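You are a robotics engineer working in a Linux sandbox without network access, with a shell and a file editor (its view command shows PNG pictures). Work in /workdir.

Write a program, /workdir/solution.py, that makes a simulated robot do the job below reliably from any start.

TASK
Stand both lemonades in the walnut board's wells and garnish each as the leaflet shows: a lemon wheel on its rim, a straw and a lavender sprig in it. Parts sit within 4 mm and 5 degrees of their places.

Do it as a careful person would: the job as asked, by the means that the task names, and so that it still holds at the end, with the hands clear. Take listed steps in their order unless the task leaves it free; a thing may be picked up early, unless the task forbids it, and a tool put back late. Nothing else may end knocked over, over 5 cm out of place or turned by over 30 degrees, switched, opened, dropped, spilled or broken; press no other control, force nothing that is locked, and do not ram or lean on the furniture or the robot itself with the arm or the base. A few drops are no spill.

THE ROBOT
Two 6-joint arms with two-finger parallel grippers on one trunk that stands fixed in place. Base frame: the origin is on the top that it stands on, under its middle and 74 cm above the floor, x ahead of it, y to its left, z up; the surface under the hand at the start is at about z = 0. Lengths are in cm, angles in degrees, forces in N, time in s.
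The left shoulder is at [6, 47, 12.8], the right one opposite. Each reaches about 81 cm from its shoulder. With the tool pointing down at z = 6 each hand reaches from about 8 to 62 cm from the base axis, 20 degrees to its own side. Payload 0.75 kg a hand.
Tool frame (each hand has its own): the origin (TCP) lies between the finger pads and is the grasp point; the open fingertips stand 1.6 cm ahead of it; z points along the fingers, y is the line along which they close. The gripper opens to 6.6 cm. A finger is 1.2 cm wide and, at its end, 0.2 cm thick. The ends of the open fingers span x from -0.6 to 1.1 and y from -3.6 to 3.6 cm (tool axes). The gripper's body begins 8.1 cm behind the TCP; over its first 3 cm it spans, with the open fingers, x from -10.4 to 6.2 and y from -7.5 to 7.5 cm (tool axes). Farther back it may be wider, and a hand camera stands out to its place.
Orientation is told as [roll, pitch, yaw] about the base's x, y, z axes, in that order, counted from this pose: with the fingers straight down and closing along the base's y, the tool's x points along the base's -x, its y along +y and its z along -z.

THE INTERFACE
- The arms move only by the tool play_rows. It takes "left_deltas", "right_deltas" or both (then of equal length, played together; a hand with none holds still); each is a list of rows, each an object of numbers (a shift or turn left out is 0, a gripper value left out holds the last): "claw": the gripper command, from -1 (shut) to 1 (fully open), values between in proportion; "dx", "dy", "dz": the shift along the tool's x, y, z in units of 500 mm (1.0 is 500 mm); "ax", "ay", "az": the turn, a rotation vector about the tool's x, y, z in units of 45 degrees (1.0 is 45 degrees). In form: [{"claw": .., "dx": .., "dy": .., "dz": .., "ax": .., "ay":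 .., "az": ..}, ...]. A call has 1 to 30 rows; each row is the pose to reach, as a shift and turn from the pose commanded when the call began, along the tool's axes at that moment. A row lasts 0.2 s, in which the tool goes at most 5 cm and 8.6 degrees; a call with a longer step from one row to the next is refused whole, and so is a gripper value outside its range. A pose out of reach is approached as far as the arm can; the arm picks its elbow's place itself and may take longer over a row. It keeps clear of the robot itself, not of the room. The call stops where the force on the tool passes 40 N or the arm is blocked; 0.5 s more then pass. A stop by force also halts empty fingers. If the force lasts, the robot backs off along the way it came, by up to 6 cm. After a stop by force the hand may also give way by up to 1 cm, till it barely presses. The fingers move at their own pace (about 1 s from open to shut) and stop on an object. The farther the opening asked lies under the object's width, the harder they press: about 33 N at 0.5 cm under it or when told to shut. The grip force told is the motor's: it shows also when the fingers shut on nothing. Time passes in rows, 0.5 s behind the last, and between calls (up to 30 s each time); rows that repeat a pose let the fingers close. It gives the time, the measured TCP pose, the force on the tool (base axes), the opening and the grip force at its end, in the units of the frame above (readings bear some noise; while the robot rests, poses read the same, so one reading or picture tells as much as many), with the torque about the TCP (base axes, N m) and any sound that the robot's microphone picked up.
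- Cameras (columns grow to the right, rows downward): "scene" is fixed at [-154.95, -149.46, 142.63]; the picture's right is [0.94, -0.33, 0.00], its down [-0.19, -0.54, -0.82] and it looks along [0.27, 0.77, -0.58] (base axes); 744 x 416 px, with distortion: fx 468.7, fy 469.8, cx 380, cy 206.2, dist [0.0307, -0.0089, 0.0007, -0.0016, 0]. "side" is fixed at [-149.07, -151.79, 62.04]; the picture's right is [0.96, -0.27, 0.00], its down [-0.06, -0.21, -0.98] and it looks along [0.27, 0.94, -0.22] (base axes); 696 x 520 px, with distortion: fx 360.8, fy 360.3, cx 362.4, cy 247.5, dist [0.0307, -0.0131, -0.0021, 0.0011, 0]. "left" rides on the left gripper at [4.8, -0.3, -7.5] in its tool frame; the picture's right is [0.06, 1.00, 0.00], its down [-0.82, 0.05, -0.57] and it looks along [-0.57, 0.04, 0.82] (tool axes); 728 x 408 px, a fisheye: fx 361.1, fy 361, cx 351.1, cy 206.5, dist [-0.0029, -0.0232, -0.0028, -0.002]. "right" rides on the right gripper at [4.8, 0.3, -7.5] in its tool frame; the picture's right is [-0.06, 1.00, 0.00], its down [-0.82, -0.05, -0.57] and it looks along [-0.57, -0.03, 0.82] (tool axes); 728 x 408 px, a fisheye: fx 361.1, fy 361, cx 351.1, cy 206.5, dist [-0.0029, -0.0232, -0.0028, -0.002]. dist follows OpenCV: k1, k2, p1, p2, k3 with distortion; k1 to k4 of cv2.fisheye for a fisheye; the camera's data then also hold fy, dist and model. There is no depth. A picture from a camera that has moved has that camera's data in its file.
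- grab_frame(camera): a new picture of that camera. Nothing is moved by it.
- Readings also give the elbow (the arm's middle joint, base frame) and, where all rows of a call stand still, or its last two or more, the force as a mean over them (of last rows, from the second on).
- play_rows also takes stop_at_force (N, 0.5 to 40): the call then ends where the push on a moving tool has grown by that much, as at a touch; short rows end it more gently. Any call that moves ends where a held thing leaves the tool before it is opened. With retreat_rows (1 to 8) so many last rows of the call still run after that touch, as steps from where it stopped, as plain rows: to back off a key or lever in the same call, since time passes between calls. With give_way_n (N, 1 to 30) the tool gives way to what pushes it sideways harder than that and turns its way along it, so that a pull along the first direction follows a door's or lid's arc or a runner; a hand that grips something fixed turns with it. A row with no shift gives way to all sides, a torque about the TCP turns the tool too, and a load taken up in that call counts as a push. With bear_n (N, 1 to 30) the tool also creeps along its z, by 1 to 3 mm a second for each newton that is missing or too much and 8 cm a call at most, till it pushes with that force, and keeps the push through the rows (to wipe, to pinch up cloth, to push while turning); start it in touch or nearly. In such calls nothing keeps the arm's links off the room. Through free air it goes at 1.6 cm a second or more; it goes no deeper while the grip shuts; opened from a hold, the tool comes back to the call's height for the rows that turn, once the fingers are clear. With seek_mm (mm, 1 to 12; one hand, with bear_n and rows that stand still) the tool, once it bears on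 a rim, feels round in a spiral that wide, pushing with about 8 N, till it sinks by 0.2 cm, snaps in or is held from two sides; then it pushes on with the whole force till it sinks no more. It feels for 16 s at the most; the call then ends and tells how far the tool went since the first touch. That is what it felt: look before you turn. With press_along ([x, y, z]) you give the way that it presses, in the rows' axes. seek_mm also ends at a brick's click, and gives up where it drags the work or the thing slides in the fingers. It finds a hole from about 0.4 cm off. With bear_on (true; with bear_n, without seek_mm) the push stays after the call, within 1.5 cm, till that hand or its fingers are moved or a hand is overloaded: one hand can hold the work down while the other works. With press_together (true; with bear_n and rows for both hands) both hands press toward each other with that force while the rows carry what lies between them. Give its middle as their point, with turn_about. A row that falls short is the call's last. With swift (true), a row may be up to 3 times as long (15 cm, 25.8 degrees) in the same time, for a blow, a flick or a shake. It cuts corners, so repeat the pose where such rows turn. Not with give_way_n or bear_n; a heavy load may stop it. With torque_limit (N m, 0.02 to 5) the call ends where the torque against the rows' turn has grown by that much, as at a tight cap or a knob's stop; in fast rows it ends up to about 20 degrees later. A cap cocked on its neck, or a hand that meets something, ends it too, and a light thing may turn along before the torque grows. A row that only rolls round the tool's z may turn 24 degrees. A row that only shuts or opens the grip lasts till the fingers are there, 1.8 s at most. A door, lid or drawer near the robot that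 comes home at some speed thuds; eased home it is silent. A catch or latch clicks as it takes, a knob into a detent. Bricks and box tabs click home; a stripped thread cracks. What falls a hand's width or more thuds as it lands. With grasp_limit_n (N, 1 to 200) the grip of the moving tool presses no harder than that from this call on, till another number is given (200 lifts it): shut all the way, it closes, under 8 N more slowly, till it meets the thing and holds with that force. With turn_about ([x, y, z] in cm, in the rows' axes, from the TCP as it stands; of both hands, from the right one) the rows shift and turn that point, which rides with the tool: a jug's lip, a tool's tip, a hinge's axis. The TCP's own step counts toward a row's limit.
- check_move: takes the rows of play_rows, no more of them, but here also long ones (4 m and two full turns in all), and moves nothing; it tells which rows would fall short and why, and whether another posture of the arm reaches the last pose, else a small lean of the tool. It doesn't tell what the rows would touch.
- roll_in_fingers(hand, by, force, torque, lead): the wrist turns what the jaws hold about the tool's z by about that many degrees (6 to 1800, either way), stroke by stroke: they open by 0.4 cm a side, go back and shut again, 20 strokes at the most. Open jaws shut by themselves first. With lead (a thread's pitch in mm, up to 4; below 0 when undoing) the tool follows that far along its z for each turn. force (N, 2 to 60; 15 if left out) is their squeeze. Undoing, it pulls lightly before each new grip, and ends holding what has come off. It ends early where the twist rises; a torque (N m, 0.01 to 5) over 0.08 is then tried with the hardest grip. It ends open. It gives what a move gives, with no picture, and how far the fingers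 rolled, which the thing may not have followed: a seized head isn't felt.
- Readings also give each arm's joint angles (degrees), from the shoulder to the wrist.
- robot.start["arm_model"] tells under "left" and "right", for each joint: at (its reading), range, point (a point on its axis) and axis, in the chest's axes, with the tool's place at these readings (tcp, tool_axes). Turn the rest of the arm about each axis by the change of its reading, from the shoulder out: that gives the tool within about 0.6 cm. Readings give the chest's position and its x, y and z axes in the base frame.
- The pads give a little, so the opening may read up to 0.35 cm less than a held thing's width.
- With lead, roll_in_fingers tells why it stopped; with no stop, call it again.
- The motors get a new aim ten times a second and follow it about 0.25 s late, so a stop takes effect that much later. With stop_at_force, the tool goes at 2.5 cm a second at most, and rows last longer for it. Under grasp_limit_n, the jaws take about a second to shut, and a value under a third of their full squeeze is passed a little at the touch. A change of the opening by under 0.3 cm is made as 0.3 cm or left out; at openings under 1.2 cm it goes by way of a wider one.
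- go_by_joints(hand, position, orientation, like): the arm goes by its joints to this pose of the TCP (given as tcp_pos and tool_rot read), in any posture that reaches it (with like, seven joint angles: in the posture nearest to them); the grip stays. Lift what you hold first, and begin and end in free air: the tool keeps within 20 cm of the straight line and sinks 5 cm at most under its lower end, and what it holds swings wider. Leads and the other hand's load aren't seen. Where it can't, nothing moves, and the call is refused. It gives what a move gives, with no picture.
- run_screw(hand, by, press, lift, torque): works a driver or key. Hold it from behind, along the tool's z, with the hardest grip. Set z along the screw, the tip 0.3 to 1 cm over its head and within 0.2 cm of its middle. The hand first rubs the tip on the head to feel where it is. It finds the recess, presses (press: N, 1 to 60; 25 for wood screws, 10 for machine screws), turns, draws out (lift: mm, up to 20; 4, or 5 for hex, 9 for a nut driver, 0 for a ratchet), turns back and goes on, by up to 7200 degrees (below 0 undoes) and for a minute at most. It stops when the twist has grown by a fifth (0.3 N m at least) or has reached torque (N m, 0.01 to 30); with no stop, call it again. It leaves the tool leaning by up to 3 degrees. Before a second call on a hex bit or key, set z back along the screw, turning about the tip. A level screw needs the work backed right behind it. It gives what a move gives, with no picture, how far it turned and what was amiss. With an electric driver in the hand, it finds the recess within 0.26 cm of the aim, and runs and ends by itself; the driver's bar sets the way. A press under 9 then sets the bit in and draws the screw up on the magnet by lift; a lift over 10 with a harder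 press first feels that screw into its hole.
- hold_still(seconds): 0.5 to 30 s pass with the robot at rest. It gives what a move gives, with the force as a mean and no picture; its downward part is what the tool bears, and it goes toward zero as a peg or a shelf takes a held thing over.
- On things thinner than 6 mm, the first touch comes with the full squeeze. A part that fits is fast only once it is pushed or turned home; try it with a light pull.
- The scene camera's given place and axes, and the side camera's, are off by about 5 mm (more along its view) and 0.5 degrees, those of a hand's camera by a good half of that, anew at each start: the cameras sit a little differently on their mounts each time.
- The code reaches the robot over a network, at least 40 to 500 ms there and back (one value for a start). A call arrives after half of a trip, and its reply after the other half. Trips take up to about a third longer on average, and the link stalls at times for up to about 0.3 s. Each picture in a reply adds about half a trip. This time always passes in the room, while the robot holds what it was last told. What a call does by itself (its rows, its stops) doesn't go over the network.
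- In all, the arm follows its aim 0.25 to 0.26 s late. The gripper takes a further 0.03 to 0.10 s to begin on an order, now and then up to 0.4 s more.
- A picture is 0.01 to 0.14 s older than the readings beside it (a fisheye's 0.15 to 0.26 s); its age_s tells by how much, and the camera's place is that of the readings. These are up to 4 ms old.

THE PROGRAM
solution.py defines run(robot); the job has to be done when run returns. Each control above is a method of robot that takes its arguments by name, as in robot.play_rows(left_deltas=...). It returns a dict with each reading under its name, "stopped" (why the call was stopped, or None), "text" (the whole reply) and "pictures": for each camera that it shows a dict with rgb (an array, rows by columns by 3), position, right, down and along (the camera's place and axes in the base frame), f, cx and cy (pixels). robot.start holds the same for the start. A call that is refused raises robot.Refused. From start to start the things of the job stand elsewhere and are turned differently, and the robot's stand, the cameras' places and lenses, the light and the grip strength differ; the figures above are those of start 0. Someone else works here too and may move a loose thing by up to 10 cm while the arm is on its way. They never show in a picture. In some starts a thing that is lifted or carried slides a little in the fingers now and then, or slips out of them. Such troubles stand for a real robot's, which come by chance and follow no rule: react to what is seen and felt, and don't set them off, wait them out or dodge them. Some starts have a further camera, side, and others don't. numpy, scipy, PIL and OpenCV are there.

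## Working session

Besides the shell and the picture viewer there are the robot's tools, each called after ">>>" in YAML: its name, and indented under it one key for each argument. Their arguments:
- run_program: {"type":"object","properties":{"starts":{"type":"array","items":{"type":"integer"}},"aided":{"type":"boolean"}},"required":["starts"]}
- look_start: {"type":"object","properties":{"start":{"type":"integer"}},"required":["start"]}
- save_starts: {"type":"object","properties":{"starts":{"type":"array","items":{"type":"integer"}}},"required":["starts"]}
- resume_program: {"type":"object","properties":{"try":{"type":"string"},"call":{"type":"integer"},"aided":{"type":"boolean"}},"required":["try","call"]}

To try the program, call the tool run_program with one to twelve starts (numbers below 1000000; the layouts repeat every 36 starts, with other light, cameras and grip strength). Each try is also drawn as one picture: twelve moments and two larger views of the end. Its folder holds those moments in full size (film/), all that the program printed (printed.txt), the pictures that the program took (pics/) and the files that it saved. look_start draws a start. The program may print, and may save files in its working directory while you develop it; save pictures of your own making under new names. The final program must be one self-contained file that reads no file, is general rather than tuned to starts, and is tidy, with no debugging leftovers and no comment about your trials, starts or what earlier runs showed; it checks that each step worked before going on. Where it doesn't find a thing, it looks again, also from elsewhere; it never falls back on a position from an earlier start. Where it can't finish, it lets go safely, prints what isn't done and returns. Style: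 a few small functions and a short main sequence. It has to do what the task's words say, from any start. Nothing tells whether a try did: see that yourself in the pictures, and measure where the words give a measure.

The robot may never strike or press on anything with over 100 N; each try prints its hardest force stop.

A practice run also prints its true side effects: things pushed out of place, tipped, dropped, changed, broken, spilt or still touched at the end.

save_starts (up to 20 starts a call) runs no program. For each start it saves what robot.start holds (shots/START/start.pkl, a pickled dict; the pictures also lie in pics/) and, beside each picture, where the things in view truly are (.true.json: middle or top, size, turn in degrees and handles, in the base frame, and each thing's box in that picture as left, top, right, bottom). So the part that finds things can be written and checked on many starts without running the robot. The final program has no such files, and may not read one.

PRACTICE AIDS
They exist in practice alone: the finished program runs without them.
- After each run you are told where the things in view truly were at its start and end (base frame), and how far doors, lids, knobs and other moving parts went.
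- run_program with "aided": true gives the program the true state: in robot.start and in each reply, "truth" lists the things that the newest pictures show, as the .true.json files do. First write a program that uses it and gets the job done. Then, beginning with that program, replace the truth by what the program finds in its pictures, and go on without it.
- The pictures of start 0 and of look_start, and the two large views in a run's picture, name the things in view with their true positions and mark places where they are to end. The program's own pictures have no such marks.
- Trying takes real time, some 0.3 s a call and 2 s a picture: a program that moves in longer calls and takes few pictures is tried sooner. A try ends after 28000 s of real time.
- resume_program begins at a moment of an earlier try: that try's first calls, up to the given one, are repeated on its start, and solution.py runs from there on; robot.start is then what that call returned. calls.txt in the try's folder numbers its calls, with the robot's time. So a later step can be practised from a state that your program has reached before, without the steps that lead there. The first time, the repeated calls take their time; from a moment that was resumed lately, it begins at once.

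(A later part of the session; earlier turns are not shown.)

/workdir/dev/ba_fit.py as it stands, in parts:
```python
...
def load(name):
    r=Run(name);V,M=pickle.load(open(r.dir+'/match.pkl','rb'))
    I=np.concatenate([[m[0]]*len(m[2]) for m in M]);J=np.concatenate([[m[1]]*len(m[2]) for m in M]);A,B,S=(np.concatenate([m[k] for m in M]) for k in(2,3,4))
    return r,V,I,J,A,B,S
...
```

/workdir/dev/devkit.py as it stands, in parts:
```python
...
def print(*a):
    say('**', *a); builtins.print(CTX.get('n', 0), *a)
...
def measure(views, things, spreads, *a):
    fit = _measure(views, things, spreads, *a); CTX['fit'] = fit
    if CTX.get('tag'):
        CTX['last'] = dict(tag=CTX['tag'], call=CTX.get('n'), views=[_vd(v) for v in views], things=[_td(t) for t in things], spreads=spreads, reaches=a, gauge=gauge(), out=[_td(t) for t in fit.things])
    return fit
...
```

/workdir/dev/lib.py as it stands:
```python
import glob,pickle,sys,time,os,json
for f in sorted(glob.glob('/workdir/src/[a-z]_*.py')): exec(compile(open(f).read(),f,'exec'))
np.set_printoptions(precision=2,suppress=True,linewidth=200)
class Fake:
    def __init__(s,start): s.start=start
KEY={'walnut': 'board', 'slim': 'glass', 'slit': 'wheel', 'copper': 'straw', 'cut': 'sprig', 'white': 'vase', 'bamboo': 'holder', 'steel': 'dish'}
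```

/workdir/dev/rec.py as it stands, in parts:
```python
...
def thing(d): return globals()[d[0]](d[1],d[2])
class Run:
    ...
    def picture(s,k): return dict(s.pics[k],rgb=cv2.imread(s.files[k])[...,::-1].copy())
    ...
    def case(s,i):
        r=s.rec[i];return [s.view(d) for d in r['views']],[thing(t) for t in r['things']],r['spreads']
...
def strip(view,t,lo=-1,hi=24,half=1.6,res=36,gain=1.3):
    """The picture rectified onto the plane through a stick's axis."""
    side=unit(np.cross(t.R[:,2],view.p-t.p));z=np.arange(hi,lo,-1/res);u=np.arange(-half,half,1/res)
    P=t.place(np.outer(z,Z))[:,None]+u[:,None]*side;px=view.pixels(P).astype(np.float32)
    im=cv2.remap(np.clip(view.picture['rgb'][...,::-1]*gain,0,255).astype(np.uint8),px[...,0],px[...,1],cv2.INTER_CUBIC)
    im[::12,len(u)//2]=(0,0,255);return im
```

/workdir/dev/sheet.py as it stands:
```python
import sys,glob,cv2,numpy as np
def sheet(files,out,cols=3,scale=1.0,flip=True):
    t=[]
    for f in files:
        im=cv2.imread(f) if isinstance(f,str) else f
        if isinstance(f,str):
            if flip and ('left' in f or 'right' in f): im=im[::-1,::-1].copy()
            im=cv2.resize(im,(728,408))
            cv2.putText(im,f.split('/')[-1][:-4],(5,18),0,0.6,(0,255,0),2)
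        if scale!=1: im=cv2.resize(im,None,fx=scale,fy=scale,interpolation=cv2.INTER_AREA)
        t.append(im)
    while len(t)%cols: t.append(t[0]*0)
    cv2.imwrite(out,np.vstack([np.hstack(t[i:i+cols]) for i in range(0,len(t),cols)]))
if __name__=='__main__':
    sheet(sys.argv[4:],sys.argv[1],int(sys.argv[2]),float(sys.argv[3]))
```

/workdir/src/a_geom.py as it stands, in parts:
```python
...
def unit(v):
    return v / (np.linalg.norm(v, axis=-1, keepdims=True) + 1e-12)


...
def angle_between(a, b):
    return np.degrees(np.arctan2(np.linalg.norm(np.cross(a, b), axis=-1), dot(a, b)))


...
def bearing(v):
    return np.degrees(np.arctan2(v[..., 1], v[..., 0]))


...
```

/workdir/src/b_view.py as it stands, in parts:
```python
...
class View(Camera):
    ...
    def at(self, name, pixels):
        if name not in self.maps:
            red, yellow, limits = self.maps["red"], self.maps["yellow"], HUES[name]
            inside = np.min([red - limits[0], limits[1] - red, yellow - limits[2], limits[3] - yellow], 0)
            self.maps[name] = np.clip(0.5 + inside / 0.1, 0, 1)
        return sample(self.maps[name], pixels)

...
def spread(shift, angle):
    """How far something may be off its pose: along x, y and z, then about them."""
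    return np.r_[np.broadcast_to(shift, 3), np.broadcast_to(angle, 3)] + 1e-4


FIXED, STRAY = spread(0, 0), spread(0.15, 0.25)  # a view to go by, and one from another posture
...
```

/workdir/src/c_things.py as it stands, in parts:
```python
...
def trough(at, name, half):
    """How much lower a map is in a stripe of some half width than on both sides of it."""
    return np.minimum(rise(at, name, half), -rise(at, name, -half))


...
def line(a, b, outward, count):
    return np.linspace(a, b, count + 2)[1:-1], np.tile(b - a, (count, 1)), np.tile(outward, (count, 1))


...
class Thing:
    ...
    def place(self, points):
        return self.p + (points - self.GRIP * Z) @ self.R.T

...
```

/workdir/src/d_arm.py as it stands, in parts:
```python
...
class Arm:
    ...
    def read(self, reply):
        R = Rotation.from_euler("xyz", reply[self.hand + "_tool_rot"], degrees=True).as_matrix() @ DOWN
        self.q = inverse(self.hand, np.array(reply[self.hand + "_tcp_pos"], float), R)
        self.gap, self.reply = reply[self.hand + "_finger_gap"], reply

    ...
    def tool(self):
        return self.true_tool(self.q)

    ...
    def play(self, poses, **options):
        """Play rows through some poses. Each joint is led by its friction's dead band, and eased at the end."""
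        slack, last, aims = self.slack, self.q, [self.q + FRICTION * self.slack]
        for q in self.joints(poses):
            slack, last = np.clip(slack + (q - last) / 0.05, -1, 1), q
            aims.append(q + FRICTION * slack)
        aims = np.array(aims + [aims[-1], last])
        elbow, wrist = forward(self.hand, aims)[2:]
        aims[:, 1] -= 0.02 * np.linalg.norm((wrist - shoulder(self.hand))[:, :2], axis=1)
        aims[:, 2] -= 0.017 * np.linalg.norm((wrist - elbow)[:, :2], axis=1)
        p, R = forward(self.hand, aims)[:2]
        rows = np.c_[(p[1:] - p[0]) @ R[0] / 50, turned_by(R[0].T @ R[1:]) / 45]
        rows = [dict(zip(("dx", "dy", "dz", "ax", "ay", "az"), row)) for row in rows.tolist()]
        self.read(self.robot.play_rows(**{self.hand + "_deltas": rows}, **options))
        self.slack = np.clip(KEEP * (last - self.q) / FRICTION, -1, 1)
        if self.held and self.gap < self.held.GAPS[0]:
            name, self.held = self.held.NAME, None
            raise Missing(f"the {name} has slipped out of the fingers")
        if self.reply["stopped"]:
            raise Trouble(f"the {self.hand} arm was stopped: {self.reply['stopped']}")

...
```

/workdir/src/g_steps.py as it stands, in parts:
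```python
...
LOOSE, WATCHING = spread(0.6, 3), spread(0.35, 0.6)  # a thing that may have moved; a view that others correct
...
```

```bash
cd /workdir; cat > /tmp/f.py <<'EOF'
exec(open('/workdir/dev/lib.py').read())
f=lambda v:' '.join('%5.2f'%x for x in v)
L=sum([pickle.load(open(fn,'rb')) for fn in sorted(glob.glob('/workdir/runs/020*/log.pkl'))],[])
for tag in dict.fromkeys(l[:2] for l in L):
    E=np.array([l[3] for l in L if l[:2]==tag]);rms=lambda a:np.sqrt((a**2).sum(-1).mean(0))
    d=np.linalg.norm(E[...,:3],axis=-1);le=np.hypot(E[...,3],E[...,4])
    print(tag,'xy',f(rms(E[...,:2])),'| z',f(rms(E[...,2:3])),'| lean',f(rms(E[...,3:5])),'| coarse',f(np.maximum.accumulate((d<.13)&(le<.5),1).mean(0)),'| fine',f(np.maximum.accumulate((d<.16)&(le<.15),1).mean(0)))
EOF
python3 /tmp/f.py
```

```text
(1, 0) xy  0.18  0.17  0.13  0.11  0.14  0.11 | z  0.38  0.34  0.30  0.21  0.21  0.29 | lean  0.50  0.46  0.42  0.38  0.27  0.43 | coarse  0.00  0.00  0.00  0.08  0.08  0.17 | fine  0.00  0.00  0.00  0.17  0.17  0.25
(0.4, 0) xy  0.12  0.08  0.09  0.10  0.08  0.08 | z  0.14  0.11  0.14  0.10  0.12  0.18 | lean  0.26  0.21  0.28  0.27  0.25  0.30 | coarse  0.17  0.58  0.75  0.75  0.83  0.83 | fine  0.25  0.33  0.50  0.67  0.75  0.83
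(0, 0) xy  0.19  0.11  0.12  0.12  0.08  0.09 | z  0.24  0.19  0.08  0.11  0.16  0.19 | lean  0.28  0.30  0.24  0.22  0.34  0.30 | coarse  0.08  0.33  0.58  0.67  0.83  0.83 | fine  0.00  0.33  0.42  0.67  0.75  0.83
(0.4, 1) xy  0.13  0.12  0.13  0.10  0.10  0.13 | z  0.24  0.16  0.11  0.07  0.08  0.08 | lean  0.34  0.28  0.22  0.20  0.18  0.22 | coarse  0.17  0.58  0.75  1.00  1.00  1.00 | fine  0.00  0.17  0.25  0.58  0.75  0.83
(0, 1) xy  0.18  0.18  0.14  0.12  0.17  0.15 | z  0.22  0.22  0.09  0.11  0.10  0.14 | lean  0.30  0.32  0.25  0.19  0.24  0.21 | coarse  0.08  0.58  0.75  0.83  0.83  0.83 | fine  0.17  0.33  0.42  0.67  0.67  0.75
(0.4, 2) xy  0.11  0.15  0.08  0.13  0.10  0.11 | z  0.15  0.15  0.10  0.10  0.08  0.07 | lean  0.30  0.26  0.24  0.21  0.24  0.26 | coarse  0.42  0.75  0.92  0.92  1.00  1.00 | fine  0.08  0.17  0.42  0.50  0.67  0.92
```

```bash
cd /workdir; sed -i 's|np.clip(KEEP \* (last|np.clip(0.4 * (last|' src/d_arm.py; cat > /tmp/f.py <<'EOF'
exec(open('/workdir/dev/rec.py').read())
r=Run('016_start0');i=[i for i,c in enumerate(r.rec) if c['tag']=='round'][0]
views,things,_=r.case(i);s=things[0]
S=[strip(v,s,-1.5,24,1.6,36) for v in views[:10]]
for v in views: print(v.k,v.p-s.place(9*Z),np.linalg.norm(v.p-s.place(9*Z)))
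cv2.imwrite('/tmp/s.png',np.hstack(S))
cv2.imwrite('/tmp/t.png',np.vstack([np.hstack([v.picture['rgb'][::-1,::-1,::-1] for v in views[j:j+2]]) for j in (1,4,8)]))
EOF
python3 /tmp/f.py
```

```text
10 [-27.64  -6.33  -3.99] 28.638682102740056
11 [-19.19 -11.57  -5.09] 22.978981514716743
12 [-6.99 -9.72 11.92] 16.89741732687205
13 [ -3.78 -12.78  11.15] 17.377612850710445
14 [  0.3  -12.37  14.45] 19.022649676264265
15 [  5.92 -16.44  -0.42] 17.481538796045584
16 [ 12.67 -16.56  -7.65] 22.206722940669433
17 [ 20.64 -14.55   1.29] 25.290520052857293
18 [17.23 -5.65 10.35] 20.88200390570447
19 [15.34  0.46  4.78] 16.07681946206763
20 [-4.14  8.69 15.28] 18.063442817526738
```

View /tmp/s.png

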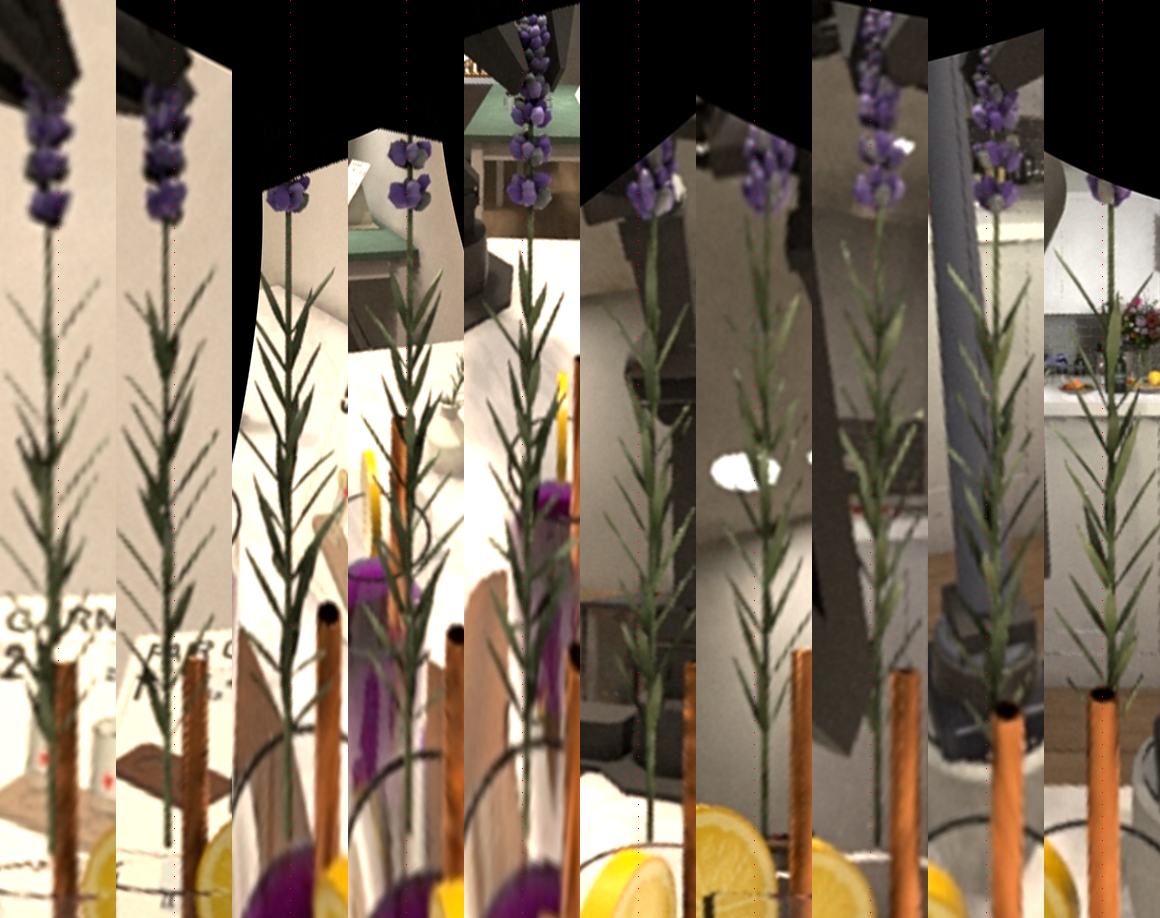

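View /tmp/t.png

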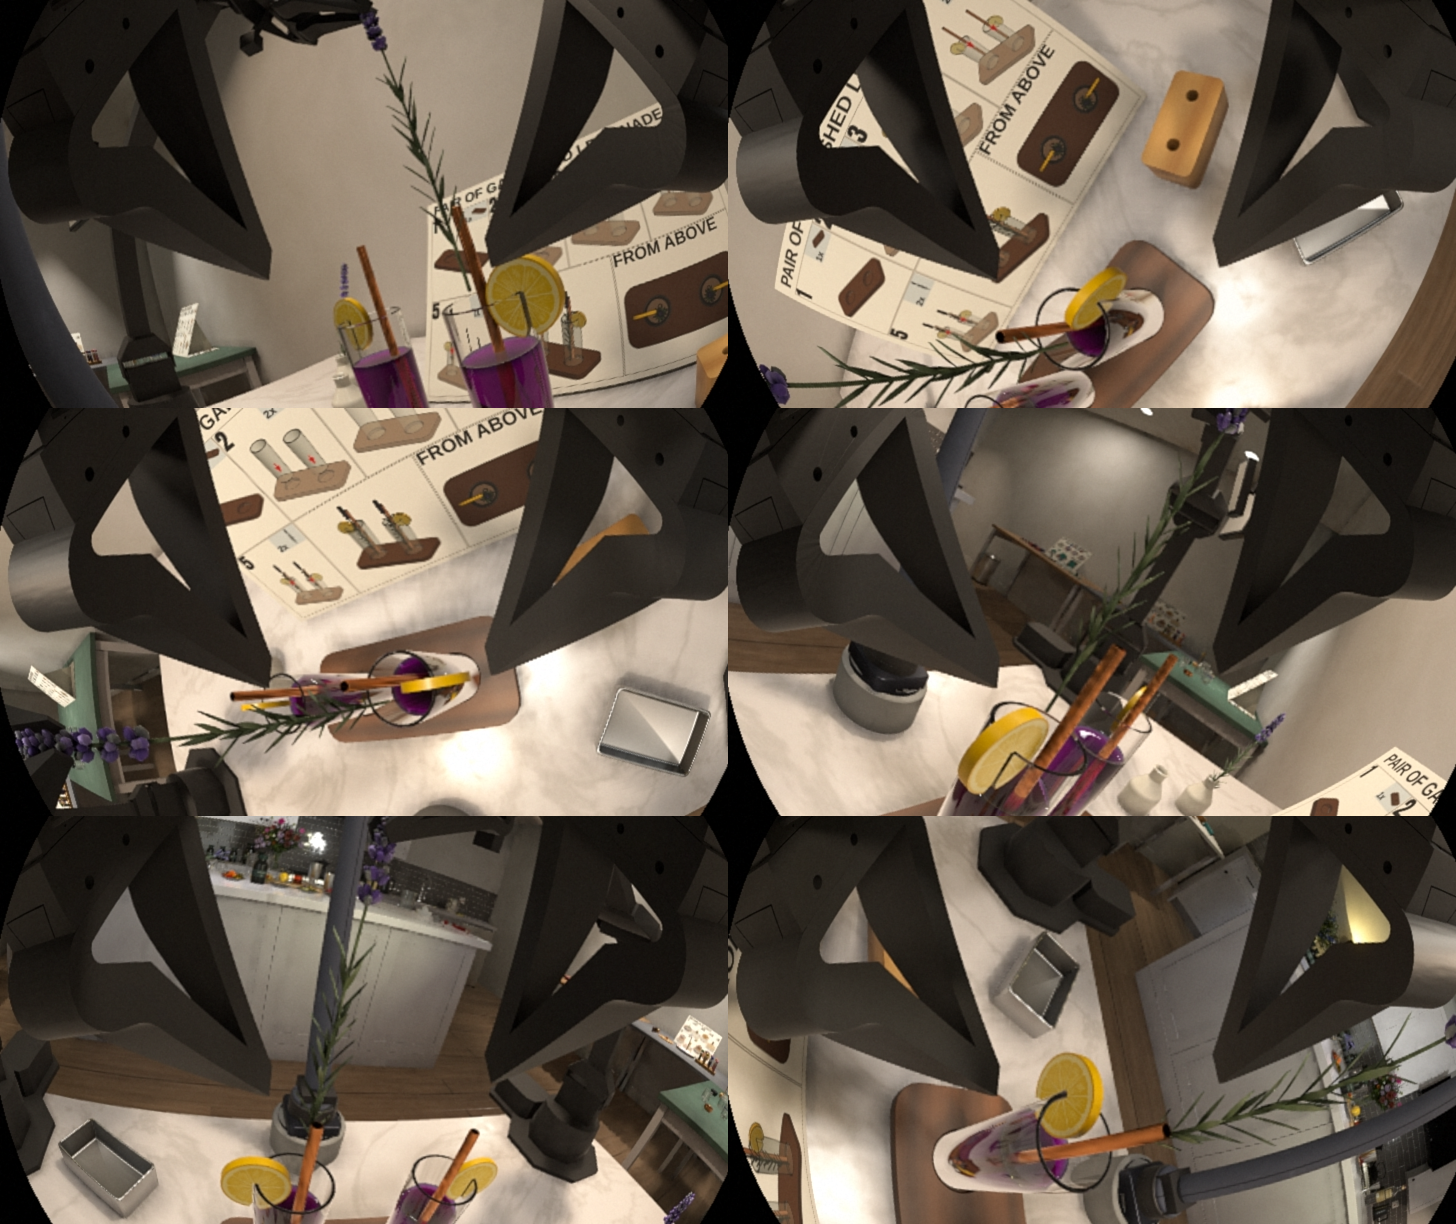

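```bash
cd /workdir; cat > /tmp/f.py <<'EOF'
exec(open('/workdir/dev/rec.py').read())
r=Run('016_start0')
class Stem(Sprig):
    FUZZ=.01
    def outline(self, eye):
        def stem(at, cm):
            half=np.maximum(.8,.1*cm)
            return 10*trough(at,'light',half)*(at('red')<.0+np.minimum(at('red',-3*half),at('red',3*half)))
        side = unit(np.cross(Z, eye))
        return [(*line(.2*Z,17.5*Z,side,100),stem)]
class Bare(Stem):
    def outline(self, eye):
        c=super().outline(eye)[0];m=(c[0][:,2]<3.5)|(c[0][:,2]>15.3)
        return [(*[x[m] for x in c[:3]],c[3])]
class Green(Stem):
    def outline(self, eye):
        def stem(at, cm):
            half=np.maximum(.8,.1*cm)
            return 10*np.maximum(trough(at,'light',half),0)*(at('red')<0)+40*np.maximum(trough(at,'red',half+.5),0)
        side = unit(np.cross(Z, eye))
        return [(*line(.2*Z,17.5*Z,side,100),stem)]
rounds=[i for i,c in enumerate(r.rec) if c['tag']=='round']
for i in rounds:
  views,things,_=r.case(i);s=things[0];held=thing(r.rec[i]['held']);d=r.rec[i+1]['d'];true=views[-1].tool[1]@d
  print('true',np.degrees(true[:2]),'est',np.degrees(s.R[:2,2]));S=[]
  straw=min([t for t in things if isinstance(t,Straw)],key=lambda t:np.linalg.norm(t.p-s.p))
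  s=measure(views[:10],[s],[spread(.3,.1)]*10+[LOOSE],(1,.5,.25)).things[0];print('coarse',np.degrees(s.R[:2,2]))
  E=[]
  for v in views[:10]:
    side=unit(np.cross(Z,v.p-s.p));out=[]
    c=measure([v],[s],[spread(.4,0),FIXED],(1,.5,.25)).views[0]
    for K in(Stem,Bare,Green):
        fit=measure([c],[K(s.p,s.R)],[spread(.3,0),spread(0,1)],(.25,.12,.07,.05));t=fit.things[0]
        ax=np.cross(Z,side);out+=[np.degrees((t.R[:,2]-true)@side),np.sqrt(ax@fit.covariance[9:,9:]@ax),fit.hits.sum()]
        if K is Stem: S.append(strip(fit.views[0],t,-1,19,1,45))
    fit=measure([v],[straw],[spread(.4,0),spread(0,1)],(.8,.4,.2,.1,.07));t=fit.things[0]
    print(v.k,'az %4.0f el %3.0f'%(bearing(v.p-s.p),90-angle_between(v.p-s.place(9*Z),Z)),np.array(out),'straw %.2f sd %.2f'%(np.degrees(t.R[:,2]@side),np.sqrt(ax@fit.covariance[9:,9:]@ax)),fit.hits.sum());E.append(np.r_[side[:2],out[::3]])
  E=np.array(E);x=np.linalg.lstsq(E[:,:2],E[:,2:],rcond=None)[0];print('fit',x.T,'resid',(E[:,2:]-E[:,:2]@x).std(0))
  cv2.imwrite(f'/tmp/s{rounds.index(i)}.png',np.hstack(S))
EOF
python3 /tmp/f.py
```

```text
true [-0.34  0.4 ] est [-0.12 -0.13]
coarse [0.06 0.03]
10 az -167 el  -9 [-0.17  0.21 39.    0.17  0.14  9.    0.37  0.11 59.  ] straw -0.35 sd 0.22 65
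11 az -149 el -14 [ 0.3   0.09 56.    0.28  0.07 25.    0.33  0.09 76.  ] straw 0.28 sd 0.21 46
12 az -126 el  43 [ 0.4   0.08 50.    0.39  0.07 28.    0.58  0.09 68.  ] straw 0.78 sd 0.29 66
13 az -107 el  38 [ 0.48  0.09 49.    0.47  0.07 23.    0.51  0.09 70.  ] straw -1.34 sd 0.36 51
14 az  -89 el  48 [ 0.61  0.09 40.    0.59  0.08 26.    0.62  0.1  63.  ] straw 0.41 sd 0.27 71
15 az  -71 el  -3 [ 0.3   0.09 17.    0.22  0.62  6.    0.31  0.08 57.  ] straw 0.62 sd 0.26 59
16 az  -53 el -21 [ 0.07  0.1  52.    0.12  0.07 24.    0.14  0.09 56.  ] straw 0.07 sd 0.21 86
17 az  -36 el   2 [-0.13  0.12 27.   -0.37  0.4  19.   -0.09  0.08 46.  ] straw 0.18 sd 0.22 85
18 az  -19 el  29 [-0.12  0.1  25.   -0.25  0.58 11.   -0.05  0.11 42.  ] straw -0.68 sd 0.23 86
19 az    1 el  16 [-0.52  0.08 42.   -0.47  0.47 12.   -0.48  0.08 51.  ] straw -0.61 sd 0.20 87
fit [[ 0.36 -0.22]
 [ 0.33 -0.33]
 [ 0.45 -0.31]] resid [0.19 0.15 0.1 ]
true [ 1.17 -0.69] est [ 0.11 -0.28]
coarse [ 0.46 -0.07]
59 az -140 el -11 [-1.02  0.1  39.   -1.04  0.06 26.   -1.02  0.1  50.  ] straw 0.23 sd 0.23 49
60 az -125 el  34 [-0.98  0.09 51.   -1.    0.07 25.   -0.94  0.1  59.  ] straw 0.18 sd 0.27 73
61 az -113 el  30 [-0.87  0.1  49.   -0.87  0.07 29.   -0.76  0.12 50.  ] straw 0.59 sd 0.30 43
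62 az  -99 el  47 [-0.8   0.11 41.   -0.67  0.12 17.   -0.71  0.1  71.  ] straw -1.38 sd 0.26 55
63 az  -85 el  48 [-0.48  0.09 39.   -0.84  0.08 21.   -0.52  0.1  68.  ] straw -0.53 sd 0.27 60
64 az  -70 el  38 [-0.61  0.09 28.   -0.6   0.08 17.   -0.48  0.09 55.  ] straw -0.89 sd 0.24 57
65 az  -58 el  20 [-0.29  0.06 42.   -0.3   0.05 28.   -0.3   0.06 64.  ] straw 0.65 sd 0.27 67
66 az  -43 el  -5 [-0.25  0.12 39.   -0.2   0.1  12.   -0.16  0.07 72.  ] straw 0.32 sd 0.22 72
67 az  -29 el  -4 [ 0.07  0.11 45.   -0.22  0.35 19.    0.05  0.09 75.  ] straw 0.02 sd 0.22 75
68 az  -20 el -17 [ 0.21  0.11 23.    0.73  0.1   9.    0.7   0.09 50.  ] straw -0.09 sd 0.17 83
fit [[-0.75  0.53]
 [-0.79  0.6 ]
 [-0.68  0.64]] resid [0.1  0.2  0.15]
```

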